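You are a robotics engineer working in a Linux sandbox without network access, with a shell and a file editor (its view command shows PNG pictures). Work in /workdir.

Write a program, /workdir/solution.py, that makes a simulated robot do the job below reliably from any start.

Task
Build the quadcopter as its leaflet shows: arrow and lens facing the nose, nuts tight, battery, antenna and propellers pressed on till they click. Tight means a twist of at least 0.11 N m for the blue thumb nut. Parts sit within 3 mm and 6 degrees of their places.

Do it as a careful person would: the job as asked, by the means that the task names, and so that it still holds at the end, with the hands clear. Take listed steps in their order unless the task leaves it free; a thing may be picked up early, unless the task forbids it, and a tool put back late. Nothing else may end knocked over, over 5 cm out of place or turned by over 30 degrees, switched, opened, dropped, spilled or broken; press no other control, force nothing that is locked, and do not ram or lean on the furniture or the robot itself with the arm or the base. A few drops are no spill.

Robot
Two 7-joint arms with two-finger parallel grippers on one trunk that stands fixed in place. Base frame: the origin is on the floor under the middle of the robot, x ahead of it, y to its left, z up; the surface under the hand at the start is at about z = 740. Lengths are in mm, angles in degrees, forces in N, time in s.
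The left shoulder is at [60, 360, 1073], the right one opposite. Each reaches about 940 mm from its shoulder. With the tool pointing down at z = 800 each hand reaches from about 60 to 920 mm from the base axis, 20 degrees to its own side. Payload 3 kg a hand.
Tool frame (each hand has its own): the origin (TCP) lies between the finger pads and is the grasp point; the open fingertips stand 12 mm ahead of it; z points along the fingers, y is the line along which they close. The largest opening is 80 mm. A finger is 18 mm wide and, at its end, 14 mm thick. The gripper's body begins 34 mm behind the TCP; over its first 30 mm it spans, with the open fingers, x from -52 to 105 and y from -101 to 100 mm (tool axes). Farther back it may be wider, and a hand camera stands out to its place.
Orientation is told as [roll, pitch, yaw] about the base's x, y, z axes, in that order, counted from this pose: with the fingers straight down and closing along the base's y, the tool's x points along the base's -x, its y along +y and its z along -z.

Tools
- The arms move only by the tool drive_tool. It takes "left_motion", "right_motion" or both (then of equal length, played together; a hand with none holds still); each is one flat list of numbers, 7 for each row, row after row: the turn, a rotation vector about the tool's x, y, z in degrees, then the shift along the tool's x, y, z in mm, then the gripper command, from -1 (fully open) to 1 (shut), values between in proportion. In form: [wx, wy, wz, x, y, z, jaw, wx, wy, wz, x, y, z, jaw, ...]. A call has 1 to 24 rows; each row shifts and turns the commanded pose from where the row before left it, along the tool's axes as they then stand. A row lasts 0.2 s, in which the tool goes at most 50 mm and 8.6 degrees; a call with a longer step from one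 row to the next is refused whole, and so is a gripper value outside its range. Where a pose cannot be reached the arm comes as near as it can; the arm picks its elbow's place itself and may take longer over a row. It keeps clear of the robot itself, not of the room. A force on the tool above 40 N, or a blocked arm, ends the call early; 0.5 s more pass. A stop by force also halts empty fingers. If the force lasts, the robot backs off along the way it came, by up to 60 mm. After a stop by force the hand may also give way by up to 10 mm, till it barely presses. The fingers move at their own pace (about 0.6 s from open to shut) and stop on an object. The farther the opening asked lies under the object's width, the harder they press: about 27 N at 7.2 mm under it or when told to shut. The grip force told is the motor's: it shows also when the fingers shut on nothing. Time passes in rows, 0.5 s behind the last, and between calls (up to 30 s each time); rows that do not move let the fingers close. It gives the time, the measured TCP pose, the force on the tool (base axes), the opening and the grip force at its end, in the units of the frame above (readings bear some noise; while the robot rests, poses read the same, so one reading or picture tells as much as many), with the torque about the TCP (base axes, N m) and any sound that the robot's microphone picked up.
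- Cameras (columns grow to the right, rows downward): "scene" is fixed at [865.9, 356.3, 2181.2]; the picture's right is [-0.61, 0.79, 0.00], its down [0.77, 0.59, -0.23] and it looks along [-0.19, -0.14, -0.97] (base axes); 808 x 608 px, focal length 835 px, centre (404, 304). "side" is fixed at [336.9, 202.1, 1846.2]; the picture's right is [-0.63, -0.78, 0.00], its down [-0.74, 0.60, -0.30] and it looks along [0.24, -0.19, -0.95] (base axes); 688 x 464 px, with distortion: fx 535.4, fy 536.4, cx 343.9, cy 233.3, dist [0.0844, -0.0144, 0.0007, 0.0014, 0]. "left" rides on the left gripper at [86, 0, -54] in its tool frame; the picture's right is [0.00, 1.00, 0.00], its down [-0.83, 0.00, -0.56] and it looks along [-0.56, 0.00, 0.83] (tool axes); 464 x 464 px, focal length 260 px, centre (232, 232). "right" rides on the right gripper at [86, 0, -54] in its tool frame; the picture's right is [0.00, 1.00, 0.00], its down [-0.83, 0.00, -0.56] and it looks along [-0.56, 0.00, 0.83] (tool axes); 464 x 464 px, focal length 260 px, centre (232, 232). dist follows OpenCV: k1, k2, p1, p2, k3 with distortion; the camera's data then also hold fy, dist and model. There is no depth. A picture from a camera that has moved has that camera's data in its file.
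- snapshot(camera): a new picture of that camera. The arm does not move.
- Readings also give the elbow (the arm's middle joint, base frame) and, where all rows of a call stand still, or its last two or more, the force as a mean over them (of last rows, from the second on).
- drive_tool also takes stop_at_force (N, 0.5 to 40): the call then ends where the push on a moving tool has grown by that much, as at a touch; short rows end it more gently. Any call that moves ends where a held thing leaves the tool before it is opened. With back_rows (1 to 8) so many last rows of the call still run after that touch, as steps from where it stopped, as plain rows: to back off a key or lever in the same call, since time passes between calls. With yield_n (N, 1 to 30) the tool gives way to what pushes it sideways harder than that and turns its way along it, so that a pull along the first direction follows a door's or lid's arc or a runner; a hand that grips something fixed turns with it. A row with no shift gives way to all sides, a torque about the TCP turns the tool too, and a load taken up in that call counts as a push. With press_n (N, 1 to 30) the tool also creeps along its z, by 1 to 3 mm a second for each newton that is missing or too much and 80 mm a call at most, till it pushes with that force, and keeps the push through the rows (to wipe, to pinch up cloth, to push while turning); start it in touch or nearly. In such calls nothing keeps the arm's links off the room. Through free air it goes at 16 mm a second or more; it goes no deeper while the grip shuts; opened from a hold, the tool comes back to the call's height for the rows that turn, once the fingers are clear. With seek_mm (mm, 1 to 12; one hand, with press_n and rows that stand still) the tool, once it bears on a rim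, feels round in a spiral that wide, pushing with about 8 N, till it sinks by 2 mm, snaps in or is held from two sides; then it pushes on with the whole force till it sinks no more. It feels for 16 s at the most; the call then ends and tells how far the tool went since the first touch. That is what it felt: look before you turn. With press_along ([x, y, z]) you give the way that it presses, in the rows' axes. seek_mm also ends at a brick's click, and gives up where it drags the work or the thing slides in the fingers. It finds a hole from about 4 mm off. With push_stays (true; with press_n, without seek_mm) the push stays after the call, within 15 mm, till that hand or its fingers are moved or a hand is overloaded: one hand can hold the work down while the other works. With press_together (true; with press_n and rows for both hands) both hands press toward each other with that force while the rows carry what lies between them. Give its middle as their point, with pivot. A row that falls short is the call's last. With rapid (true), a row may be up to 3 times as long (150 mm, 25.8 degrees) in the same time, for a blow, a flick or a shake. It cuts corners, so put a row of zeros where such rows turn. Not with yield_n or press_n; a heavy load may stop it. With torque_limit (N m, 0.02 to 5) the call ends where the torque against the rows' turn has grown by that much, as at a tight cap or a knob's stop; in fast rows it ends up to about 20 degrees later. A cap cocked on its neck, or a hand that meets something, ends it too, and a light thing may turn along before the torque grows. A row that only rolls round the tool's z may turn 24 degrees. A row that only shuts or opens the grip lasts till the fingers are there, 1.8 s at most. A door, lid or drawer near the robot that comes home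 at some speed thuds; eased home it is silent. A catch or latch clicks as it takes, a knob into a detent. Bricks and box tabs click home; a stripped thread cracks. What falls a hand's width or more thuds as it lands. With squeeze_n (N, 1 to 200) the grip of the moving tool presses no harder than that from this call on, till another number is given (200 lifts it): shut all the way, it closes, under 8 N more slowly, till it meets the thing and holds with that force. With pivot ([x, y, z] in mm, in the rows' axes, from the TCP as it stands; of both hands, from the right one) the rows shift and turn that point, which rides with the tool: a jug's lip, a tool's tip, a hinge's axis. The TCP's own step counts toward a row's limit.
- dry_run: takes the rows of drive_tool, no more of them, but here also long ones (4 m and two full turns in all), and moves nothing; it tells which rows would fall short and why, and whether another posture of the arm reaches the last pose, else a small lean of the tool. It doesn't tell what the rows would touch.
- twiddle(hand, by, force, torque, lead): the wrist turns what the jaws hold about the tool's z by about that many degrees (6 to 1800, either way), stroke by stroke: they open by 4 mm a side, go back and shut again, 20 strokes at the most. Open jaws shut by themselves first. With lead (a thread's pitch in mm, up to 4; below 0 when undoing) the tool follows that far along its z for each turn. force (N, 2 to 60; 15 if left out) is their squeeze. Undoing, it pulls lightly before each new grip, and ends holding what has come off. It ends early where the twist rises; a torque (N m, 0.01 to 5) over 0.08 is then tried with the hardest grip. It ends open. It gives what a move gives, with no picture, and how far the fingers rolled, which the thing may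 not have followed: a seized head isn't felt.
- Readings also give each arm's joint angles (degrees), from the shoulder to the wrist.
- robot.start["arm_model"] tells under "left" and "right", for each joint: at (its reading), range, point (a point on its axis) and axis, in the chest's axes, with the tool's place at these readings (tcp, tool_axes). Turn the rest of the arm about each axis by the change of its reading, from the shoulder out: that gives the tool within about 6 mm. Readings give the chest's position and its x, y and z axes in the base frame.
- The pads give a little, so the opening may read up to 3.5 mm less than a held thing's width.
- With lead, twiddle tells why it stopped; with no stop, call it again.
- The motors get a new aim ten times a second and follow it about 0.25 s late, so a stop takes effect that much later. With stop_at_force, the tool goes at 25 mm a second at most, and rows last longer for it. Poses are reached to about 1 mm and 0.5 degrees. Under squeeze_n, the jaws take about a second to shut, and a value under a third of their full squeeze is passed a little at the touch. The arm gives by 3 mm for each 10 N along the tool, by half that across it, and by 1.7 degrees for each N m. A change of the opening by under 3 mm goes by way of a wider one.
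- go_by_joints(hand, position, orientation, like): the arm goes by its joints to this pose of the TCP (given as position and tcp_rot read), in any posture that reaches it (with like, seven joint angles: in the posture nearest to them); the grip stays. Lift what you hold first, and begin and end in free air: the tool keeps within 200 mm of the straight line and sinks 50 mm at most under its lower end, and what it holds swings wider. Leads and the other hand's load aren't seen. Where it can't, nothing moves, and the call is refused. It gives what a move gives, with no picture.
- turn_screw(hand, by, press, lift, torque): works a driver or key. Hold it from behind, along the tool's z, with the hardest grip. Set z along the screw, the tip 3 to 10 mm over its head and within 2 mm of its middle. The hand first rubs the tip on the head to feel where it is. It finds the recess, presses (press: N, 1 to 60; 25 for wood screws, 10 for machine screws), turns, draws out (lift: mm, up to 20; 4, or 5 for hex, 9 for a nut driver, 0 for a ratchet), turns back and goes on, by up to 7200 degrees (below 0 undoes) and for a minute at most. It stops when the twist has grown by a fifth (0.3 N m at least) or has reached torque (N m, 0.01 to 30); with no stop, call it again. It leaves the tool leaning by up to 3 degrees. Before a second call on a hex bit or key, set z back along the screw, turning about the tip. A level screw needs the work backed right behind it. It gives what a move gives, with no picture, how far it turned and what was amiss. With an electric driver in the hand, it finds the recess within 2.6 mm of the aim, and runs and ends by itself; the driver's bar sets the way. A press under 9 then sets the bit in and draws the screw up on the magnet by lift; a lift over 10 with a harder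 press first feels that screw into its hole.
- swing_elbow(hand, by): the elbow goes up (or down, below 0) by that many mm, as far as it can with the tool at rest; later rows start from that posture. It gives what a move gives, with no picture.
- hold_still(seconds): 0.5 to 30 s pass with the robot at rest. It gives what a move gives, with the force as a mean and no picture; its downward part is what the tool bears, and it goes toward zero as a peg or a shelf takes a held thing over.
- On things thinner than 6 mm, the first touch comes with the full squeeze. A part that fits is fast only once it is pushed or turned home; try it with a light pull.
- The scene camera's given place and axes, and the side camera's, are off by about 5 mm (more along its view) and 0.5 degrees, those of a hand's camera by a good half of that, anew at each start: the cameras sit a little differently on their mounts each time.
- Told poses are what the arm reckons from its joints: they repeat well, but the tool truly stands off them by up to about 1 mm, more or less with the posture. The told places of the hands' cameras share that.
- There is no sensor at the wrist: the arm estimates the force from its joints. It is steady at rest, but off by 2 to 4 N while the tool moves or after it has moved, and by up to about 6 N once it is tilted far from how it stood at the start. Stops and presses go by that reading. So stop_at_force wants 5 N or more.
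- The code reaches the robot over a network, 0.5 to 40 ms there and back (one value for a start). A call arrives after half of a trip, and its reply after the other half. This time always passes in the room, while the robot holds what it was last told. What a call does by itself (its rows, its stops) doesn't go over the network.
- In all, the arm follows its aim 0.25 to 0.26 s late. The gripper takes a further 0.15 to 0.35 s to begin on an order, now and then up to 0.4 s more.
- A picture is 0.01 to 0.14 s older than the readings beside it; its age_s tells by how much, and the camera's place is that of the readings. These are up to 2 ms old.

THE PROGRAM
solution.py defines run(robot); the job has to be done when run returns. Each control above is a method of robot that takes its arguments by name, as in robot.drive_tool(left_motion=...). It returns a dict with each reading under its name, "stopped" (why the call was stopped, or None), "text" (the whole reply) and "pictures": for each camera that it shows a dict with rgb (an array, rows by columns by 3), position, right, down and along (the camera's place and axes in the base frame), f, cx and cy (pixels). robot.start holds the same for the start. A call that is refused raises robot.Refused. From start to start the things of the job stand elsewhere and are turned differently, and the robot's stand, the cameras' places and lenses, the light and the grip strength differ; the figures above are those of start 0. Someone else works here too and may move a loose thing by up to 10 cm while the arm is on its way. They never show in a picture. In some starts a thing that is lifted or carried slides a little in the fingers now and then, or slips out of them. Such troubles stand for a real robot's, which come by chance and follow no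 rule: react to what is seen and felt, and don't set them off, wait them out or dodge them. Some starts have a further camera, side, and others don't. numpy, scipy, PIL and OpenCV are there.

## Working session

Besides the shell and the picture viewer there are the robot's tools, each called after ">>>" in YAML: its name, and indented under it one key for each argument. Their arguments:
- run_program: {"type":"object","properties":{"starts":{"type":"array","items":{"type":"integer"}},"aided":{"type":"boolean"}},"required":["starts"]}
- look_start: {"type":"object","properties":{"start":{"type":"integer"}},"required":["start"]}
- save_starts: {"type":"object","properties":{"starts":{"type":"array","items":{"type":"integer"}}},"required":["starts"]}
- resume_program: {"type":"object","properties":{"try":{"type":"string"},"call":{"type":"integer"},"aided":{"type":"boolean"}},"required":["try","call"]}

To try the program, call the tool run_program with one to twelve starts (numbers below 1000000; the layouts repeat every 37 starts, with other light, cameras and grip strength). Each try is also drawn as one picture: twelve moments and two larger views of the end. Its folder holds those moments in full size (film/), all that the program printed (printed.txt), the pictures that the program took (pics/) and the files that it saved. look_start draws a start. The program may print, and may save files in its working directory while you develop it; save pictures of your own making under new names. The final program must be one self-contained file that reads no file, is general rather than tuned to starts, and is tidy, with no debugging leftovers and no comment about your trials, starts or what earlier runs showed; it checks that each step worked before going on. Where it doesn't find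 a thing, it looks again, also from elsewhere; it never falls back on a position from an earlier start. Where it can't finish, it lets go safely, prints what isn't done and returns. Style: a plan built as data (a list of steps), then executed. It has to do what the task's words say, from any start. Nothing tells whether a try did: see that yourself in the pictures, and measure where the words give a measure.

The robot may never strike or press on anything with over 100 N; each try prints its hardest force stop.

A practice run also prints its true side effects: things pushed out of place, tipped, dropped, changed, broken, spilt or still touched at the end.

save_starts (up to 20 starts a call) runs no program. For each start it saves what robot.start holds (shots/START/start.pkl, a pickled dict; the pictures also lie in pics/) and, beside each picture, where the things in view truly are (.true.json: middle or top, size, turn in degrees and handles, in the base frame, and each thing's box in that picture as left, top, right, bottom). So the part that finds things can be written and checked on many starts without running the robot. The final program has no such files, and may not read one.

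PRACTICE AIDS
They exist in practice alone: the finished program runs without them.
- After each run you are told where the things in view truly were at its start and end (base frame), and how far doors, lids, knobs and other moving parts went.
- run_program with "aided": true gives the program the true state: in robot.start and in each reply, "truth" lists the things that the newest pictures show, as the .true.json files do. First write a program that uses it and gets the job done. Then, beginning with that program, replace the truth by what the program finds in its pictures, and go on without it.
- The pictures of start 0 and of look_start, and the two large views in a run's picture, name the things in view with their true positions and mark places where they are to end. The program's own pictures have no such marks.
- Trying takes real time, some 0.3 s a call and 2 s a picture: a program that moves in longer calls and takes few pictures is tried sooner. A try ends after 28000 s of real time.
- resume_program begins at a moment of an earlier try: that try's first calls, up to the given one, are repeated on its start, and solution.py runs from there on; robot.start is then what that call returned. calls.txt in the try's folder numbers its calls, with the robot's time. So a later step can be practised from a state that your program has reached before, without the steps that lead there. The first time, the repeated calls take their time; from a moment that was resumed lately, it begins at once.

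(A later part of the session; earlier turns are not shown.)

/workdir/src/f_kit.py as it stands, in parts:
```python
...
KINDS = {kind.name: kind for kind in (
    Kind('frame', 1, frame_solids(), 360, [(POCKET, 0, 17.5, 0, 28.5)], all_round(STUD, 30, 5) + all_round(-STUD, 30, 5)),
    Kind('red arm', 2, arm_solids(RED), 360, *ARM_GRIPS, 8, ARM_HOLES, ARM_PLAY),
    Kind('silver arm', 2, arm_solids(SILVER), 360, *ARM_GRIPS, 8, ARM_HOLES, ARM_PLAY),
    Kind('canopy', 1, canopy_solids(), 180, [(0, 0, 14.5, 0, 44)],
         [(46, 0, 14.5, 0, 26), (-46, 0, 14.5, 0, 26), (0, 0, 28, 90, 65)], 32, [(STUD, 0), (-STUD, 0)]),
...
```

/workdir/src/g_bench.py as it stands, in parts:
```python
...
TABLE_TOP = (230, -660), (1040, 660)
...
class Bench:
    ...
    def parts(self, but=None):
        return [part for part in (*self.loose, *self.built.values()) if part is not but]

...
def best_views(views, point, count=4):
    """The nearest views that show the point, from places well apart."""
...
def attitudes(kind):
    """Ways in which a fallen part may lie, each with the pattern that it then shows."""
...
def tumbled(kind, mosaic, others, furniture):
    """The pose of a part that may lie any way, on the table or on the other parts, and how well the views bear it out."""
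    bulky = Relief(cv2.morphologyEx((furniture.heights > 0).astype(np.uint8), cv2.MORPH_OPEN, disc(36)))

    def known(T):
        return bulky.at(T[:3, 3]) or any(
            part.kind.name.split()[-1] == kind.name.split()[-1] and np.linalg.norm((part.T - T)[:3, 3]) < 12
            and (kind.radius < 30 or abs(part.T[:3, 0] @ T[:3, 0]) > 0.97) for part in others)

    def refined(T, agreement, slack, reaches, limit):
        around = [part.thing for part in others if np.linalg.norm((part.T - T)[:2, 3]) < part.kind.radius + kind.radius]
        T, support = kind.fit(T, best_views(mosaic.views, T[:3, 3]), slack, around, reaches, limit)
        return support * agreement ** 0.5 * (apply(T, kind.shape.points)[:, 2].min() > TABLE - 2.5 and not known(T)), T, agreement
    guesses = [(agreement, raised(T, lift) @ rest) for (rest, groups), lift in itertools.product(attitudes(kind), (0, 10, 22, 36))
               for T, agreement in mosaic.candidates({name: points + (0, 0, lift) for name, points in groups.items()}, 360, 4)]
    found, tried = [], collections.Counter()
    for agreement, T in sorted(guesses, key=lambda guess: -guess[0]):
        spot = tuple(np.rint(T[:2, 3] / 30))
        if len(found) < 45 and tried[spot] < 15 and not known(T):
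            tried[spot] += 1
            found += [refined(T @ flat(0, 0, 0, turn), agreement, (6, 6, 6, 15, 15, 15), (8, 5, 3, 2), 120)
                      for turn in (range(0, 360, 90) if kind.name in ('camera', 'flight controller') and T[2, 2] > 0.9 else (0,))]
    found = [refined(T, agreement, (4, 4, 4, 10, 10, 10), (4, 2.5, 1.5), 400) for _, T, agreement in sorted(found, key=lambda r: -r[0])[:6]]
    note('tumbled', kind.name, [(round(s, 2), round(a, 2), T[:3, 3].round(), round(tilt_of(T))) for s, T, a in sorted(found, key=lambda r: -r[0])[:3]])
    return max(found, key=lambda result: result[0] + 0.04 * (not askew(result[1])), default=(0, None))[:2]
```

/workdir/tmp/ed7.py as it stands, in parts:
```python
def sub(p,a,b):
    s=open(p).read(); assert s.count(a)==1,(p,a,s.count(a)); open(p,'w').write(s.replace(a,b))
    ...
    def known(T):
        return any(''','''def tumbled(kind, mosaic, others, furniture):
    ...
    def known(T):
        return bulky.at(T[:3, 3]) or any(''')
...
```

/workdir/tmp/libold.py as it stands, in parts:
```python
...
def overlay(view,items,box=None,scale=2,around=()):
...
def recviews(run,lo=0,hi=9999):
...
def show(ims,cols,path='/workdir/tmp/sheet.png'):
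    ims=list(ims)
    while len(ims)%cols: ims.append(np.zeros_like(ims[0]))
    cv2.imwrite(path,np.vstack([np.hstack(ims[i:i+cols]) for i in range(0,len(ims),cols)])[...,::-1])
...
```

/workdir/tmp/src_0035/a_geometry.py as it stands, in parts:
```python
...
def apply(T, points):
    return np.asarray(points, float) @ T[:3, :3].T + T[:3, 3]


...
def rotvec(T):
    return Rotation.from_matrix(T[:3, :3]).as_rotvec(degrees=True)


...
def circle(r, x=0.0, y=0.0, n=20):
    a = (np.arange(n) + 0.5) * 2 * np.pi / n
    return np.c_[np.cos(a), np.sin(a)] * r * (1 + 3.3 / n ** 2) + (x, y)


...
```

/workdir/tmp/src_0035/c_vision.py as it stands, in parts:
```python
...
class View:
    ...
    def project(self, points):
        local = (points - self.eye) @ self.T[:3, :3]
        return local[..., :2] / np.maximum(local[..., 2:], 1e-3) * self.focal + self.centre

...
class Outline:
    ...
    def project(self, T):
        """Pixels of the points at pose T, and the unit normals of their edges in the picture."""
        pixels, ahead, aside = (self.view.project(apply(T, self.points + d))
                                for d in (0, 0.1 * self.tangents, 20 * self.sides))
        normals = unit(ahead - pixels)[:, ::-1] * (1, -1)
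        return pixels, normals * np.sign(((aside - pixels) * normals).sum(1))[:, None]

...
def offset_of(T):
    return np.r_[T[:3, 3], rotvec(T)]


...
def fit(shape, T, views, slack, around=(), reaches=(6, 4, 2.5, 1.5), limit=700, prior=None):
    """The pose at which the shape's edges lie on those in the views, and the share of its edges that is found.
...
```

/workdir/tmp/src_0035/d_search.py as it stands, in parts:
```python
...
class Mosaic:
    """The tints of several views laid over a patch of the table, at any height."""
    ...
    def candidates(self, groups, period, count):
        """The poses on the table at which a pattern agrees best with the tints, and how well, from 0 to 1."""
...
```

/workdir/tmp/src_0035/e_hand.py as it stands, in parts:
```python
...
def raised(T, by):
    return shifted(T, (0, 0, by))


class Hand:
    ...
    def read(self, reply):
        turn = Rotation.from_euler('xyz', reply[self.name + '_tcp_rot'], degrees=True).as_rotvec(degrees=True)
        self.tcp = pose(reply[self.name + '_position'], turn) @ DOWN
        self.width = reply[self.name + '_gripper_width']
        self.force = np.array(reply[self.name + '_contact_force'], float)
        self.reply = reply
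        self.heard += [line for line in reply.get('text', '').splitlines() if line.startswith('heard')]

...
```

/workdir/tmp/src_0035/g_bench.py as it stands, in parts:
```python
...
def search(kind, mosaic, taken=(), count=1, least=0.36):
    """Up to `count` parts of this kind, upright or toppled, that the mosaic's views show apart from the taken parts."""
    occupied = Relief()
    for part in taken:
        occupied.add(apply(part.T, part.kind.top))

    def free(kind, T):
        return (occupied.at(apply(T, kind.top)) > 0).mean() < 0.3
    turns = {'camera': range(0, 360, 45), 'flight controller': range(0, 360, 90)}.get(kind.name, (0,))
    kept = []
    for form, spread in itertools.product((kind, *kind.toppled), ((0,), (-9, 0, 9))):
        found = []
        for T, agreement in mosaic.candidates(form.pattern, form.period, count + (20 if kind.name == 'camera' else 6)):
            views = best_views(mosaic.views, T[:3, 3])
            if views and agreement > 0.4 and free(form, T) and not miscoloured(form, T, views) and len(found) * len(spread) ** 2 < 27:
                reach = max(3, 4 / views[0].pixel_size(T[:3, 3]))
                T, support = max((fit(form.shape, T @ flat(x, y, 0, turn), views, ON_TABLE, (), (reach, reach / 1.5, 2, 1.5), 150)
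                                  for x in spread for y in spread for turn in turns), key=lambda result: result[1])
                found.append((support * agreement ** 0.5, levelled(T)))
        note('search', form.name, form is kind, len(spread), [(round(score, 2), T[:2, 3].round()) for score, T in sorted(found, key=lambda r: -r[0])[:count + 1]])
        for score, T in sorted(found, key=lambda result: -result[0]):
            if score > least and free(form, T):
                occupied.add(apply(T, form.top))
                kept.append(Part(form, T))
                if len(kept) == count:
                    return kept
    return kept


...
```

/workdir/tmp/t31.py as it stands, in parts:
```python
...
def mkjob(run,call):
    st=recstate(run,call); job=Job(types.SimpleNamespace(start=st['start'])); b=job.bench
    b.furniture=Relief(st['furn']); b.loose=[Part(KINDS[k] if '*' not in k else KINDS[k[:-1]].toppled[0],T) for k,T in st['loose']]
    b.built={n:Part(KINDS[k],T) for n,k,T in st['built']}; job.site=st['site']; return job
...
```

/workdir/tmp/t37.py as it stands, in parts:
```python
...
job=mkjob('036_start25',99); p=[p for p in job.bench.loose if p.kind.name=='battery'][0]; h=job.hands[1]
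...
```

```bash
cd /workdir; for s in 6 10 11; do echo == $s; sed -n '/FOUND/,$p' runs/041_start$s/log.txt | grep -v '] search' | cut -c1-210; done
```

```text
== 6
[39 53s] FOUND 17
[39 53s] STEP antenna
[39 53s] fetch antenna [ 868.25 -254.71] inf 0 None
[39 53s] shift antenna right [ 19.63 -1.64 18.11 9.51 -18.96 16.05] 15.00 20.37
[42 85s] sight antenna [-0.4 -0.36 -0.15 0. 0.02 -0.53] 0.76 0.76
[44 88s] sight antenna [ 0.08 -0.03 0.18 0. 0.01 0.23] 0.61 0.49
[46 92s] down [-0.3 0.92 0.05 0.22 -0.17 0.3 ] [-1.4 0.1 -0.7] None
[47 93s] shut 15.90 15.70 [-1.5 -0.2 -0.5]
[48 93s] held [ 0.48 -4.82 0.1 0. 0. 15. ] 0.35 [ 19.57 -0.97 18.17 6.76 -20.12 0.88]
[49 94s] place antenna (6.46 [ 460. -220. 740. 0. 0. 90.] [ 460.97 -200.43 758.17 21.14 -10.51 89.75]) 401
[53 103s] touch [ 0.32 -0.34 0.03 -0.18 0.03 -0.13] [-0.6 0. 2.7] None
[57 107s] sight antenna [-0.23 0.53 -0.04 -0. -0. -0.45] 0.28 0.28
[59 111s]  True
[59 111s] SETBACK the antenna did not stay where it was laid
[59 111s] fetch antenna [ 455.73 -219.17] 5.58 0 (5.58 right)
[61 115s] sight antenna [-0.23 0.09 0.23 0. 0.02 -0.31] 0.86 0.87
[63 118s] sight antenna [-0.1 0.12 0.19 -0. 0.01 -0.09] 0.80 0.75
[65 122s] down [ 0.7 -0.52 -0.42 0.07 0.07 0.34] [-1.2 -1.2 2.1] None
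[66 123s] shut 14.80 15.70 [-1.8 -1.7 1.5]
[67 123s] held [-0.22 -0.24 0.42 -0.07 0.01 -0.77] 0.69 [27.76 0.11 14.19 -0.43 44.05 0.45]
[68 124s] place antenna (1.91 [ 500. -200. 740. 0. 0. 90.] [ 499.89 -205.94 796. 33.88 -34.85 85.19]) 25
[70 130s] load [-0.13 -0.08 0.02 -0.13 0.72 -0. ] 0.93 0.15 126
[72 133s] touch [ 0.48 0.48 0.43 0.43 -0.25 -0.24] [-0.7 0.3 -0.3] stopped in row 7 (right hand): the force on the tool changed by as much as was asked; the commanded pose now lies on the row's line, as far alo
[76 137s] sight antenna [ 0.18 -0.02 0.58 0.01 0.02 0. ] 0.90 0.90
[76 137s] DONE antenna
[76 137s] SAVED antenna
[76 137s] STEP drop flight controller
[76 137s] fetch flight controller [763.14 494.82] 3813.88 0 (3813.88 left)
[76 137s] shift flight controller left [-0. -1.39 14.77 7.85 -7.85 89.75] 0.00 6.26
[81 153s] sight flight controller [-0.3 -0.74 0.19 0.03 0. -0.57] 0.92 0.93
[83 156s] sight flight controller [ 0.04 0.28 -0.67 0.12 0. 0.21] 0.88 0.87
[85 160s] down [-1. 0.56 0.26 -0.08 0.05 0.11] [-0.7 -1.2 -0.3] None
[86 162s] shut 33.00 34.30 [-0.5 -1. -0.7]
[87 162s] held [ 0.11 0.1 0.88 0.59 0.02 -0.11] 0.87 [-0.13 -0.53 13.91 7.02 -7.35 89.87]
[88 163s] place flight controller (4.21 [600. 320. 740. 0. 0. -60.] [599.47 319.85 753.91 2.19 -9. 30.01]) 336
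[90 168s] load [-0. 0. -0.02 -0.02 0.05 0.03] 0.97 0.05 427
[92 171s] touch [ 0.33 0.08 0.19 0.05 0.02 -0.39] [-1.2 -0.3 -0.9] stopped in row 8 (left hand): the force on the tool changed by as much as was asked; the commanded pose now lies on the row's line, as far alon
[96 176s] sight flight controller [-0.09 -0.8 0.09 0.01 0. 0.04] 0.93 0.93
[96 176s] fetch flight controller [599.5 319.43] 0.07 0 (0.07 left)
[98 180s] sight flight controller [-0.5 0.53 0.15 -0.01 -0.03 0.1 ] 0.79 0.79
[100 183s] sight flight controller [-0.19 0.08 0.37 0.01 -0.05 0.05] 0.87 0.92
[102 186s] down [-0.3 -0.37 0.21 -0.09 -0.12 -0.2 ] [-0.4 -0.9 1.6] None
[103 188s] shut 33.00 34.30 [-0.4 -0.9 1.3]
[104 188s] held [-0.5 -0.54 0. 0.34 -0.14 0.28] 0.89 [ 0.83 0.24 13.78 -0.25 0.02 -0.09]
[105 189s] place flight controller (2.43 [600. 320. 740. 0. 0. -60.] [600.62 319.4 753.78 -0.22 0.15 -60.09]) 4
[108 194s] SETBACK injected flight controller [600.5 319.7 869.5]
[109 194s] SETBACK truth [([602.0, 320.0, 744.0], 0)]
[116 205s] tumbled flight controller [(0.81, 0.79, array([603., 320., 740.]), 4), (0.81, 0.78, array([603., 320., 740.]), 6), (0.53, 0.82, array([603., 320., 740.]), 6)]
[116 205s] shift flight controller left [ 0. 1.39 14.77 -7.85 7.85 89.75] 0.00 4.87
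[118 215s] sight flight controller [-0.33 -1.14 1.39 -3.11 1.86 0.14] 0.91 0.91
[120 218s] sight flight controller [ 0. 0.09 -0.59 -0.8 0.09 0.01] 0.40 0.00
[122 221s]  True
[122 221s] SETBACK the flight controller is not where it was
[122 221s] DONE flight controller [(array([689., 295., 740.]), 0)]
[122 221s] SAVED flight controller
[122 221s] STEP drop antenna
[122 221s] fetch antenna [ 499.54 -199.34] 0.03 0 (0.03 right)
[126 233s] sight antenna [ 0.27 0.22 -0.64 -0. -0.01 0. ] 0.85 0.85
[128 236s] sight antenna [-0.31 0.1 0.17 0.03 0.06 -0. ] 0.86 0.87
[130 240s] down [-0.79 0.87 0.01 0.01 0.03 0.06] [-0.7 -1.3 0.8] None
[131 241s] shut 10.90 11.80 [-0.3 -0.8 0.5]
[132 241s] held [ 0.17 0.72 0.66 -1.1 0.13 0. ] 0.60 [ 0.81 -0.65 24.33 1.11 0.09 -20.06]
[133 242s] place antenna (1.42 [ 500. -200. 740. 0. 0. 90.] [ 500.65 -199.19 764.33 0.77 0.9 69.93]) 1
[136 247s] SETBACK injected antenna [ 500.8 -199.8 850. ]
[137 247s] SETBACK truth []
[140 251s] DONE antenna [(array([ 502., -197., 740.]), 0)]
[140 251s] SAVED antenna
[141 255s] END 56.51 340.70
== 10
[39 53s] FOUND 17
[39 53s] STEP antenna
[39 53s] fetch antenna [ 742.21 -247.33] 7.02 0 (7.02 right)
[42 92s] sight antenna [ 1.04 0.2 0.15 -0. 0.01 0.03] 0.91 0.92
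[44 95s] sight antenna [-0.04 0. -0. 0. 0. 0.03] 0.40 0.00
[46 100s]  True
[46 100s] SETBACK the antenna is not where it was
[46 100s] fetch antenna [ 692.38 -173.03] 16.97 0 (16.97 right)
[48 106s] sight antenna [-0.27 0.49 0.15 -0. 0.02 -0.44] 0.87 0.87
[50 109s] sight antenna [ 0. -0.25 0.21 -0. 0.01 0.15] 0.84 0.83
[52 113s] down [ 0.05 0.33 -0.02 -0.27 -0.23 0.07] [1.1 1.7 0.1] None
[53 114s] shut 14.80 15.70 [ 0.9 1.6 -0.2]
[54 114s] held [ 0.07 0.11 0.41 0.08 -0.01 -0.02] 0.72 [27.52 0.33 13.95 0.15 43.68 -0.18]
[55 115s] place antenna (2.40 [ 560. -160. 740. 0. 0. 120.] [ 562.57 -165.11 795.76 46.15 -26.32 112.93]) 4
[57 119s] load [-0.05 0.11 0.02 0.11 -0.07 0. ] 0.82 0.17 131
[59 123s] touch [-0.28 0.3 -0.07 -0.22 0.12 -0.06] [-0.3 -0.1 0.8] None
[63 127s] sight antenna [-0.2 -0.02 -0.03 0.03 0.01 0. ] 0.82 0.82
[63 127s] DONE antenna
[63 127s] SAVED antenna
[63 127s] STEP drop antenna
[63 127s] fetch antenna [ 560. -160.55] 0.05 0 (0.05 right)
[65 130s] sight antenna [ 0.52 -0.17 -0.04 -0.02 -0. 0. ] 0.90 0.90
[67 134s] sight antenna [-0.01 0.26 0.08 0.04 0.02 0. ] 0.89 0.89
[69 137s] down [ 0.17 -1.04 0.21 0.31 0.35 0.24] [-0.7 0.8 1.4] None
[70 139s] shut 11.10 11.80 [-0.3 0.6 1. ]
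[71 139s] held [-1.34 -0.22 0.25 1.07 -0.07 -0. ] 0.66 [ 0.39 0.31 24.44 -1.1 -0.02 -60.24]
[72 140s] place antenna (1.40 [ 560. -160. 740. 0. 0. 120.] [ 559.54 -159.82 764.44 -0.53 -0.97 59.76]) 1
[75 145s] SETBACK injected antenna [ 559.8 -160.4 893.4]
[76 145s] SETBACK truth []
[79 149s] fetch antenna [ 545.48 -186. ] inf 0 None
[79 149s] shift antenna right [ 22. -0. 14. 0. -0. 180.] 0.00 0.02
[81 151s] sight antenna [ 0.24 0.27 0.16 -0. 0.03 -0.09] 0.93 0.93
[83 154s] sight antenna [ 0.31 -0.02 0.43 0. 0.1 0.03] 0.82 0.73
[85 158s] down [ 0.1 -0.01 0.63 0. 0.13 0.37] [-1.2 -0.3 1. ] None
[86 159s] shut 14.80 15.70 [-1.1 0. 0.9]
[87 159s] held [ 0.07 0.29 0.22 -0.07 0.1 0.64] 0.52 [ 22. -0.54 13.29 -0.36 -0.11 178.99]
[88 160s] place antenna (6.02 [ 560. -140. 740. -0. -0. -90.] [ 559.46 -162. 753.29 -0.24 0.13 88.99]) 401
[90 164s] load [-0.26 -0.01 -0.49 0.01 1.6 -0.28] 0.90 0.57 73
[90 164s] SLID [ 0.1 0.12 1.11 -0.02 -1.59 0.28]
[92 167s] touch [ 0.08 0.28 0.29 -0.19 0.23 0.23] [-0.7 0.5 2.5] None
[96 171s] sight antenna [-0.37 1.75 0.25 -0. 0.06 -0.4 ] 0.88 0.88
[96 171s] fetch antenna [ 562.02 -139.69] 8.34 0 (8.34 right)
[99 179s] sight antenna [ 0.07 -0.05 -0.13 0. -0.04 -0.15] 0.91 0.91
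[101 182s] sight antenna [-0.31 0.11 -0.08 -0. 0.01 -0.01] 0.85 0.83
[103 186s] down [ 0.27 -0.42 -0.1 -0.13 0.07 0.34] [ 1.4 -0.7 2.4] None
[104 187s] shut 15.00 15.70 [ 0.9 -0.7 1.4]
[105 187s] held [-0.17 -0.69 0.4 0.07 -0. -0.17] 0.71 [27.61 0.37 14.17 -0.14 44.07 -0.23]
[106 188s] place antenna (2.35 [ 560. -160. 740. 0. 0. -60.] [ 557.36 -154.69 795.85 -22.91 -39.81 -57.19]) 10
[108 194s] load [-0.09 0.02 -0.13 -0.06 1.79 0. ] 0.89 0.33 125
[110 197s] touch [ 0.15 -0.76 0.56 -0.08 -0.07 0.09] [ 0.3 2.5 -0.3] stopped in row 8 (right hand): the force on the tool changed by as much as was asked; the commanded pose now lies on the row's line, as far a
[114 201s] sight antenna [-0.2 0.02 0.47 0.01 0.02 0. ] 0.91 0.90
[114 201s] DONE antenna [(array([ 559., -160., 740.]), 0)]
[114 201s] SAVED antenna
[114 201s] STEP drop red arm
[114 201s] fetch red arm [539.72 152.27] 0.21 0 (0.21 left)
[118 215s] sight red arm [-0.69 1.6 -0.36 -0.02 -0.04 -0.06] 0.73 0.72
[120 218s] sight red arm [-0.01 -0.13 0.21 0.04 -0.02 -0. ] 0.72 0.73
[122 222s] down [-0.35 -0.43 -0.55 -0.02 -0.05 0.23] [-0.5 -0.3 0.8] None
[123 223s] shut 14.30 14.50 [ 0.1 -0.3 0.6]
[124 223s] held [ 0.17 0.66 0.17 0.15 -0.19 -0.19] 0.74 [ -5.46 -0.2 14.61 0.37 0.28 179.96]
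[125 224s] place red arm (2.10 [500. 220. 740. 0. 0. 150.] [504.83 217.44 754.61 0.11 -0.28 -30.04]) 1
[128 230s] SETBACK injected red arm [504.4 218.1 865.8]
[129 230s] SETBACK truth [([510.0, 216.0, 760.0], 0), ([780.0, 478.0, 760.0], 0)]
[136 240s] tumbled red arm [(0.65, 0.94, array([508., 216., 740.]), 0), (0.63, 0.92, array([508., 216., 740.]), 0), (0.63, 0.93, array([508., 216., 740.]), 0)]
[136 240s] DONE red arm [(array([779., 481., 740.]), 0), (array([508., 216., 740.]), 0)]
[136 240s] SAVED red arm
[137 250s] END 58.32 336.07
== 11
[39 51s] FOUND 17
[39 51s] STEP drop camera
[39 51s] fetch camera [ 918.17 -177.03] inf 0 None
[39 51s] shift camera right [ 6.53 -4.9 24.23 23.51 40.73 -56.77] 30.00 33.16
[43 88s] sight camera [-1.35 -1.33 0.02 -0.01 0.01 -1.06] 0.96 0.96
[45 91s] sight camera [-0.06 -0.02 0.06 0. -0.01 -0.24] 0.93 0.90
[47 94s] down [ 0.28 0.32 -0.28 -0.16 0.1 0.26] [-0.1 -1.7 1.7] None
[48 96s] shut 31.40 29 [ 0. -1.6 1.7]
[49 96s] held [ 0.66 1.07 -0.07 -0.65 -0. 0.23] 0.71 [ 6.02 -6.02 24.63 24.28 41.12 -57.06]
[50 97s] place camera (5.78 [ 640. -140. 740. -0. -0. -120.] [ 631.77 -142.21 764.63 -69.7 0.68 165.54]) 57
[52 101s] load [-0.12 0.06 -0.38 0.06 0.32 -0.07] 0.99 0.25 87
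[54 105s] touch [-0.95 -0.25 0.35 -0.1 -0.17 -0.14] [ 1.1 -1.4 3.8] None
[58 109s] sight camera [ 0.25 -0.03 0.03 -0.02 0.01 0.02] 0.86 0.86
[58 109s] fetch camera [ 640.1 -139.26] 0.04 0 (0.04 right)
[60 114s] sight camera [-0.06 -0.06 0.03 0.02 -0.01 -0.31] 0.89 0.89
[62 118s] sight camera [ 0.22 0.12 0.33 -0. -0.02 -0.05] 0.86 0.83
[64 121s] down [-0.4 0.33 0.09 0. 0.47 0.22] [ 0.2 1.2 -0.6] None
[65 122s] shut 21.10 21.70 [ 0.3 1.1 -0.8]
[66 122s] held [ 0.5 -0.34 0.55 -0.02 0. -0.06] 0.77 [ -0.89 -0. 22.46 -0.74 -0.03 179.84]
[67 123s] place camera (3.75 [ 640. -140. 740. -0. -0. -120.] [ 640.44 -139.22 762.46 -0.27 0.42 59.84]) 172
[70 130s] SETBACK injected camera [ 640.7 -139.5 863.3]
[71 130s] SETBACK truth [([594.0, -214.0, 754.0], 90)]
[78 141s] tumbled camera [(0.34, 0.92, array([ 696., -244., 785.]), 75), (0.32, 0.95, array([ 697., -244., 784.]), 75), (0.32, 0.87, array([ 735., -263., 767.]), 118)]
[103 161s] tumbled camera [(0.41, 0.96, array([ 834., -466., 763.]), 58), (0.36, 1.01, array([827., 12., 801.]), 80), (0.35, 0.97, array([ 839., -469., 755.]), 52)]
[110 204s] tumbled camera [(0.29, 0.87, array([ 855., -456., 755.]), 84), (0.27, 0.88, array([ 757., -507., 753.]), 50), (0.26, 0.88, array([ 757., -507., 753.]), 52)]
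[110 204s]  True
[110 204s] SETBACK no camera is to be seen
[135 225s] DONE camera [(array([ 628., -663., 740.]), 0)]
[135 225s] SAVED camera
[135 225s] STEP drop antenna
[135 225s] fetch antenna [648.53 -63.62] 0.04 0 (0.04 right)
[138 253s] sight antenna [-1.45 0.41 -0.11 -0. -0. 0. ] 0.86 0.85
[140 256s] sight antenna [ 0.05 -0.4 0.47 -0.07 0.03 0. ] 0.86 0.89
[142 260s] down [ 0.08 0.24 -0.05 0.09 0.03 -0.3 ] [ 0.1 1.3 -0.4] None
[143 261s] shut 10.60 11.80 [ 0.1 1.4 -0.4]
[144 261s] held [-0.39 -0.35 0.19 -0.43 -0.02 0. ] 0.59 [ 0.14 0.11 24.96 0.31 -0.23 60.3 ]
[145 262s] place antenna (1.58 [640. -40. 740. 0. 0. 0.] [640.14 -39.89 764.96 0.31 -0.23 60.3 ]) 1
[148 267s] SETBACK injected antenna [639.3 -39.7 827. ]
[149 267s] SETBACK truth []
[152 271s] DONE antenna [(array([637., -43., 740.]), 0)]
[152 271s] SAVED antenna
[153 276s] END 131.04 416.19
```

```bash
cd /workdir && cat > tmp/t45.py <<'EOF'
exec(open('/workdir/tmp/t31.py').read())
V=list(recviews('041_start11',71,79).values()); print(len(V),[v.d['call'] for v in V])
P=np.array([[594,-214,754.]])
ims=[overlay(v,[],None,1) for v in V]
for im,v in zip(ims,V): cv2.circle(im,tuple(v.project(P)[0].astype(int).tolist()),25,(255,0,255),1)
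ims2=[overlay(v,[],(v.project(P)[0],232),8) for v in V]
show(ims+ims2,len(V))
EOF
python tmp/t45.py; grep '] search' runs/041_start11/log.txt | sed -n '14,24p' | cut -c1-200
```

```text
3 [74, 76, 78]
[39 51s] search nut 0.50 [(0.77, True, array([ 790., -318.])), (0.73, True, array([ 892., -254.])), (0.07, True, array([1019., 631.]))]
[39 51s] search camera 0.50 [(0.67, True, array([ 918., -177.])), (0.4, True, array([ 664., -638.]))]
[103 161s] search frame 0.50 [(0.62, True, array([707., 152.])), (0.09, True, array([ 956., -647.]))]
[103 161s] search red arm 0.50 [(0.66, True, array([766., 394.])), (0.49, True, array([495., 58.])), (0.15, True, array([ 650., -649.]))]
[103 161s] search red arm 0.36 [(0.66, True, array([766., 394.])), (0.49, True, array([495., 58.])), (0.49, True, array([495., 58.]))]
[103 161s] search silver arm 0.50 [(0.65, True, array([657., 332.])), (0.6, True, array([540., 457.])), (0.13, True, array([ 715., -228.]))]
[103 161s] search canopy 0.50 [(0.57, True, array([510., 194.])), (0.06, True, array([ 581., -297.]))]
[103 161s] search power board 0.50 [(0.59, True, array([724., 535.])), (0.09, True, array([ 758., -405.]))]
[103 161s] search battery 0.50 [(0.67, True, array([ 713., -195.])), (0.18, True, array([ 731., -195.]))]
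[103 161s] search orange propeller 0.50 [(0.69, True, array([ 518., -194.])), (0.69, True, array([525., -93.]))]
[103 161s] search green propeller 0.50 [(0.73, True, array([ 587., -301.])), (0.68, True, array([721., 27.])), (0.12, True, array([1004., -83.]))]
```

View /workdir/tmp/sheet.png

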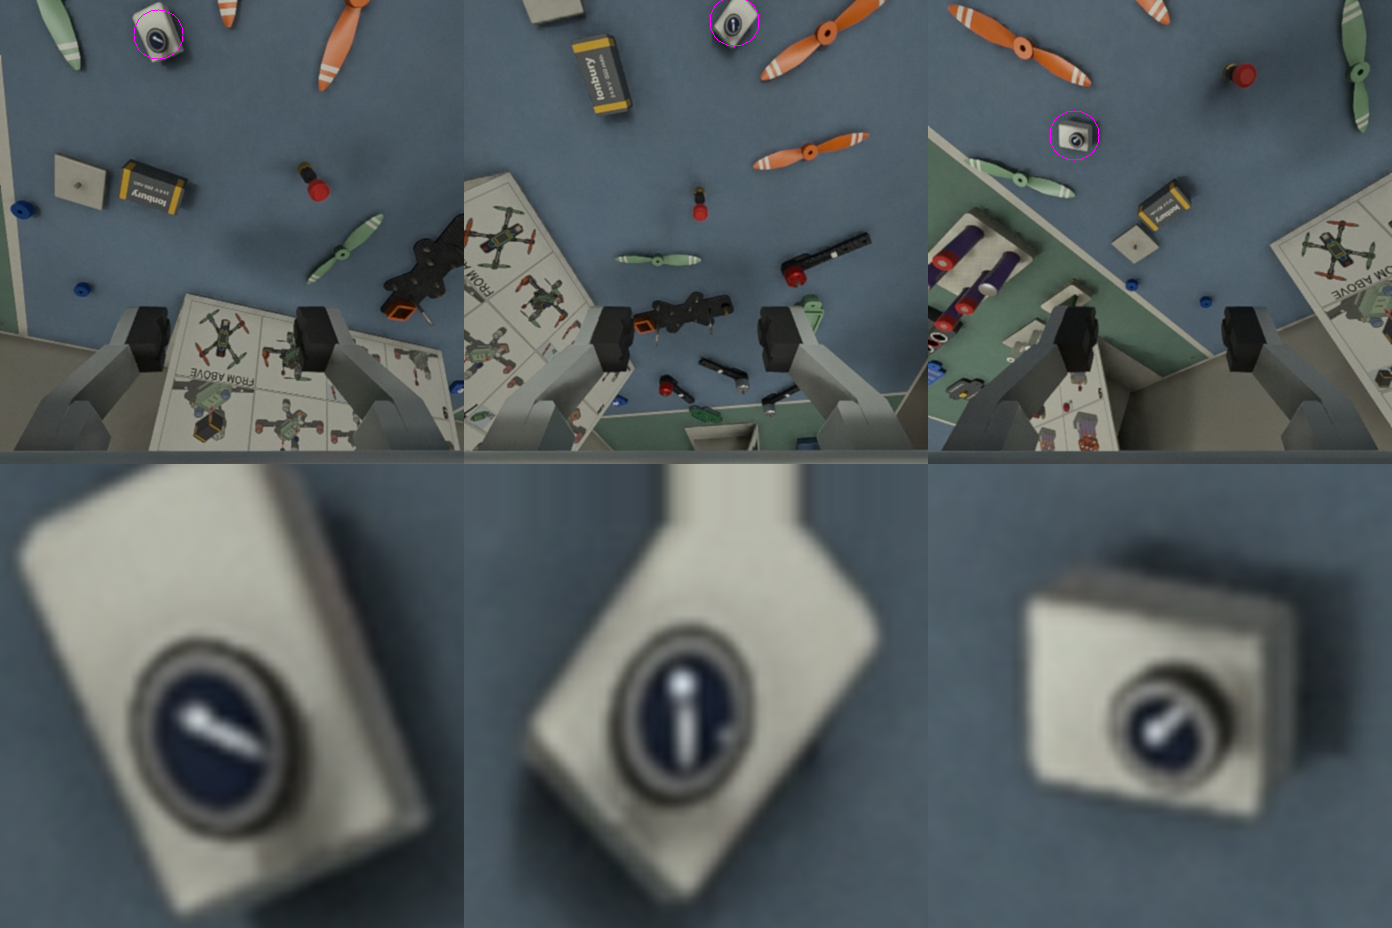

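```bash
cd /workdir && grep -n "def camera_solids" -A8 src/b_parts.py; cat > tmp/t46.py <<'EOF'
exec(open('/workdir/tmp/t31.py').read())
V=list(recviews('041_start11',71,79).values()); job=mkjob('041_start11',39); k=KINDS['camera']; p=[p for p in job.bench.loose if p.kind is k][0]
c=np.array([640.,-140]); m=Mosaic(V,c-125,c+125)
G=[(a,i,lift,T) for i,(rest,groups) in enumerate(attitudes(k)) for lift in (0,10,22,36) for T,a in m.candidates({n:q+(0,0,lift) for n,q in groups.items()},360,4)]
G.sort(key=lambda g:-g[0])
for r,(a,i,l,T) in enumerate(G):
    if r<12 or np.linalg.norm(T[:2,3]-(594,-214))<30 and r<150: print(r,round(a,2),i,rotvec(attitudes(k)[i][0]).round(),l,offset_of(T)[[0,1,5]].round())
print([(rotvec(r).round(),{n:len(q) for n,q in g.items()}) for r,g in attitudes(k)][-4:])
EOF
python tmp/t46.py
```

```text
55:def camera_solids():
56-    lens, _ = lathe(BLACK, [(6.85, 10.8), (6.85, 17.2), (5.85, 18.2)])
57-    return [prism(WHITE, rect(21.7, 21.7, 2), 0, 27.2), (lens[:, [2, 0, 1]] + (0, 0, 18), BLACK)]
58-
59-
60-def canopy_solids():
61-    return [prism(MINT, rect(108, 26, 9), 0, 14.9), prism(MINT, rect(73.6, 44, 7.7), 0, 14.9),
62-            *walls(MINT, 65, 37, 3, 59, 31, 14.9, 19.9), *[decal(HOLE, circle(2.85, s * STUD), 14.9) for s in BOTH],
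63-            *[decal((190, 145, 50), rect(3, 12, 0, s * 8), 14.9) for s in BOTH]]
0 0.97 11 [ 0. 62.  0.] 22 [ 702. -255.   16.]
1 0.95 11 [ 0. 62.  0.] 10 [ 708. -255.   16.]
2 0.94 15 [ 0. 90.  0.] 36 [ 698. -255.   96.]
3 0.94 15 [ 0. 90.  0.] 36 [ 680. -240.    0.]
4 0.94 15 [ 0. 90.  0.] 36 [ 710. -248.  160.]
5 0.93 15 [ 0. 90.  0.] 36 [ 710. -230. -136.]
6 0.93 15 [ 0. 90.  0.] 22 [ 695. -262.   80.]
7 0.93 15 [ 0. 90.  0.] 22 [ 705. -238. -112.]
8 0.93 11 [ 0. 62.  0.] 0 [ 710. -252.    8.]
9 0.92 15 [ 0. 90.  0.] 22 [ 712. -255.  144.]
10 0.92 11 [ 0. 62.  0.] 36 [ 695. -242.    0.]
11 0.9 15 [ 0. 90.  0.] 10 [ 710. -265.   96.]
15 0.87 7 [ 0. 35.  0.] 0 [ 588. -220.   53.]
21 0.83 13 [90.  0.  0.] 0 [ 582. -208.   63.]
25 0.8 14 [-90.   0.   0.] 0 [ 605. -222.   46.]
26 0.8 11 [ 0. 62.  0.] 0 [ 588. -228.   70.]
27 0.79 11 [ 0. 62.  0.] 0 [ 605. -208. -141.]
29 0.79 3 [ 0. 14.  0.] 0 [ 592. -218.   58.]
30 0.79 7 [ 0. 35.  0.] 10 [ 585. -218.   44.]
32 0.78 11 [ 0. 62.  0.] 0 [ 592. -200.  -94.]
34 0.78 4 [  0. -14.   0.] 0 [ 598. -212.   65.]
35 0.78 13 [90.  0.  0.] 10 [ 582. -205.   63.]
37 0.77 15 [ 0. 90.  0.] 10 [ 608. -212.  176.]
38 0.77 14 [-90.   0.   0.] 10 [ 605. -222.   46.]
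40 0.77 0 [0. 0. 0.] 0 [ 588. -218.   33.]
41 0.77 16 [  0. -90.   0.] 0 [ 592. -225. -104.]
42 0.77 2 [-14.   0.   0.] 0 [ 600. -215.   51.]
54 0.74 6 [-35.   0.   0.] 0 [ 605. -218.   51.]
58 0.74 1 [14.  0.  0.] 0 [ 588. -218.   53.]
62 0.73 9 [62.  0.  0.] 0 [ 582. -222.  125.]
67 0.73 11 [ 0. 62.  0.] 10 [ 608. -208. -157.]
69 0.73 9 [62.  0.  0.] 0 [ 580. -202.   31.]
71 0.73 8 [  0. -35.   0.] 0 [ 600. -205.   44.]
73 0.73 3 [ 0. 14.  0.] 10 [ 590. -215.   49.]
74 0.73 5 [35.  0.  0.] 0 [ 588. -215.   69.]
75 0.73 11 [ 0. 62.  0.] 10 [ 582. -215.    8.]
76 0.73 15 [ 0. 90.  0.] 22 [ 582. -210.   32.]
77 0.73 11 [ 0. 62.  0.] 10 [ 580. -205.  -23.]
78 0.73 13 [90.  0.  0.] 22 [ 582. -205.   63.]
84 0.72 6 [-35.   0.   0.] 10 [ 600. -218.   34.]
92 0.71 2 [-14.   0.   0.] 10 [ 600. -215.   72.]
97 0.71 0 [0. 0. 0.] 10 [ 588. -215.   33.]
100 0.71 14 [-90.   0.   0.] 22 [ 602. -222.   38.]
101 0.71 4 [  0. -14.   0.] 10 [ 598. -210.   65.]
111 0.7 10 [-62.   0.   0.] 0 [ 605. -210.  117.]
113 0.7 16 [  0. -90.   0.] 10 [ 592. -222. -104.]
122 0.7 12 [  0. -62.   0.] 0 [ 602. -202.   55.]
130 0.69 5 [35.  0.  0.] 10 [ 588. -202.   43.]
137 0.69 1 [14.  0.  0.] 10 [ 592. -215.   85.]
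138 0.69 8 [  0. -35.   0.] 10 [ 600. -202.   44.]
143 0.68 9 [62.  0.  0.] 10 [ 582. -202.   63.]
144 0.68 7 [ 0. 35.  0.] 22 [ 585. -215.   44.]
[(array([90.,  0.,  0.]), {'dark': 13, 'white': 32, 'ground': 19}), (array([-90.,   0.,   0.]), {'dark': 13, 'white': 32, 'ground': 19}), (array([ 0., 90.,  0.]), {'white': 32, 'ground': 18}), (array([  0., -90.,   0.]), {'dark': 15, 'white': 25, 'ground': 18})]
```

```bash
cd /workdir && cat > tmp/ed8.py <<'EOF'
exec(open('tmp/ed7.py').read().split('sub(H,')[0])
sub(G,'''    guesses = [(agreement, raised(T, lift) @ rest)''','''    guesses = [(agreement - lift / 250, raised(T, lift) @ rest)''')
sub(G,'''    found, tried = [], collections.Counter()
''','''    found = []
''')
sub(G,'''        spot = tuple(np.rint(T[:2, 3] / 30))
        if len(found) < 45 and tried[spot] < 15 and not known(T):
            tried[spot] += 1
''','''        if len(found) < 100 and sum(np.linalg.norm((T - other)[:2, 3]) < 40 for _, other, _ in found) < 34 and not known(T):
''')
sub(G,"support * agreement ** 0.5 * (apply(T","support * max(agreement, 0) ** 0.5 * (apply(T")
EOF
python tmp/ed8.py; cat >> tmp/t46.py <<'EOF'
LOUD=1; t=time.time(); s,T=tumbled(k,m,job.bench.parts(p),job.bench.furniture); print(s,offset_of(T),time.time()-t)
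V=list(recviews('041_start11',79,103).values()); print(len(V)); t=time.time(); s,T=tumbled(k,Mosaic(V[:16],*TABLE_TOP),job.bench.parts(p),job.bench.furniture); print(s,offset_of(T),time.time()-t)
job=mkjob('038_start16',74)
p=min([p for p in job.bench.loose if p.kind.name=='red arm'],key=lambda p:np.linalg.norm(p.T[:2,3]-(300,0)))
V=list(recviews('038_start16',86,94).values())[:3]
t=time.time(); s,T=tumbled(p.kind,Mosaic(V,np.array([380,-30])-125,np.array([380,-30])+125),job.bench.parts(p),job.bench.furniture); print(time.time()-t,s,offset_of(T))
EOF
python tmp/t46.py | tail -8
```

```text
[(array([90.,  0.,  0.]), {'dark': 13, 'white': 32, 'ground': 19}), (array([-90.,   0.,   0.]), {'dark': 13, 'white': 32, 'ground': 19}), (array([ 0., 90.,  0.]), {'white': 32, 'ground': 18}), (array([  0., -90.,   0.]), {'dark': 15, 'white': 25, 'ground': 18})]
tumbled camera [(0.57, 0.71, array([ 712., -191.,  740.]), 10), (0.56, 0.72, array([ 713., -216.,  751.]), 83), (0.55, 0.71, array([ 713., -191.,  740.]), 11)]
0.5702895630556084 [ 712.5  -191.08  739.96   -9.55   -5.82   88.8 ] 4.730531692504883
16
tumbled camera [(0.56, 0.89, array([ 756., -521.,  763.]), 103), (0.4, 0.92, array([ 834., -466.,  763.]), 58), (0.37, 0.91, array([ 845., -485.,  764.]), 117)]
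0.5580822270087739 [ 755.55 -520.89  763.02  -78.73   76.33   55.8 ] 22.89624333381653
tumbled red arm [(0.47, 0.7, array([384., -48., 761.]), 94), (0.44, 0.64, array([384., -48., 761.]), 94), (0.43, 0.58, array([384., -48., 761.]), 94)]
8.724182605743408 0.47053523963333527 [384.05 -48.   760.63  36.32 105.58  94.94]
```

```bash
cd /workdir && cat > tmp/t47.py <<'EOF'
exec(open('/workdir/tmp/t31.py').read())
V=list(recviews('041_start11',71,79).values()); job=mkjob('041_start11',39); k=KINDS['camera']; p=[p for p in job.bench.loose if p.kind is k][0]
c=np.array([640.,-140]); m=Mosaic(V,c-125,c+125)
rest,groups=attitudes(k)[16]; ims=[]
for T,a in m.candidates(groups,360,4):
    T=T@rest; views=best_views(V,T[:3,3]); U,s=k.fit(T,views,(6,6,6,15,15,15),(),(8,5,3,2),120); U2,s2=k.fit(U,views,(4,4,4,10,10,10),(),(4,2.5,1.5),400)
    print(a,offset_of(T),len(views),s,s2,offset_of(U2),apply(U2,k.shape.points)[:,2].min())
    if np.linalg.norm(T[:2,3]-(594,-214))<30: ims+=[overlay(v,[(k.shape,W)],(v.project(np.array([[594,-214,754.]]))[0],200),6) for W in (T,U2) for v in V]
show(ims,3)
EOF
python tmp/t47.py; grep -n "^def fit" -A22 src/c_vision.py
```

```text
0.7685481309890747 [ 592.5  -225.    750.85  -79.46  -62.08  -79.46] 2 0.6103552892461569 0.8041114799702708 [ 583.6  -223.23  749.53 -102.78  -36.44 -103.49] 738.4546749642924
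0.634465217590332 [ 587.5  -197.5   750.85   96.18  -46.91   96.18] 3 0.4808534555332361 0.47866594460210504 [ 587.21 -202.12  745.94   83.24  -34.03  101.42] 734.5644517005979
0.6300258040428162 [ 720.   -250.    750.85    0.    -90.      0.  ] 2 0.03557750167914826 0.05101279869848114 [ 719.   -251.8   748.29   -5.08  -91.8    14.24] 735.0270260537321
0.626787006855011 [ 722.5  -190.    750.85    0.    -90.      0.  ] 3 0.2932918371524355 0.2963976033954116 [ 720.64 -190.44  750.26   -1.13  -77.4    -0.05] 739.5613475153658
209:def fit(shape, T, views, slack, around=(), reaches=(6, 4, 2.5, 1.5), limit=700, prior=None):
210-    """The pose at which the shape's edges lie on those in the views, and the share of its edges that is found.
211-
212-    `slack` tells how far it may be from the prior pose, along and about its own axes."""
213-    prior = T if prior is None else prior
214-    drawn = None
215-    for reach in reaches:
216-        if drawn is None or np.abs(offset_of(inv(drawn) @ T)).max() > 1.5:
217-            drawn, outlines = T, [Outline(shape, T, view, around, limit) for view in views]
218-            outlines = [outline for outline in outlines if len(outline.points) > 5]
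219-        if not outlines:
220-            return T, 0.0
221-        T = align(outlines, T, prior, slack, reach)
222-    return T, float(np.concatenate([outline.support(T) for outline in outlines]).mean())
223-
224-
225-def calibrate(shape, T, views, around=()):
226-    """Fits the pose of a shape that lies on the table together with the error of the camera's mount."""
227-    stiffness = 1 / np.array([50, 50, 0.02, 0.15, 0.15, 50, 3.5, 3.5, 3.5, 0.4, 0.4, 0.4])
228-    camera, prior = views[0].camera, levelled(T)
229-    seen = [fit(shape, T, [view], (5, 5, 3, 0.5, 0.5, 5), around, (12, 9, 6, 4, 2.5, 1.5)) for view in views]
230-    best = max(score for _, score in seen)
231-    outlines = [(Outline(shape, own, view, around), own) for (own, score), view in zip(seen, views) if score > 0.7 * best]
```

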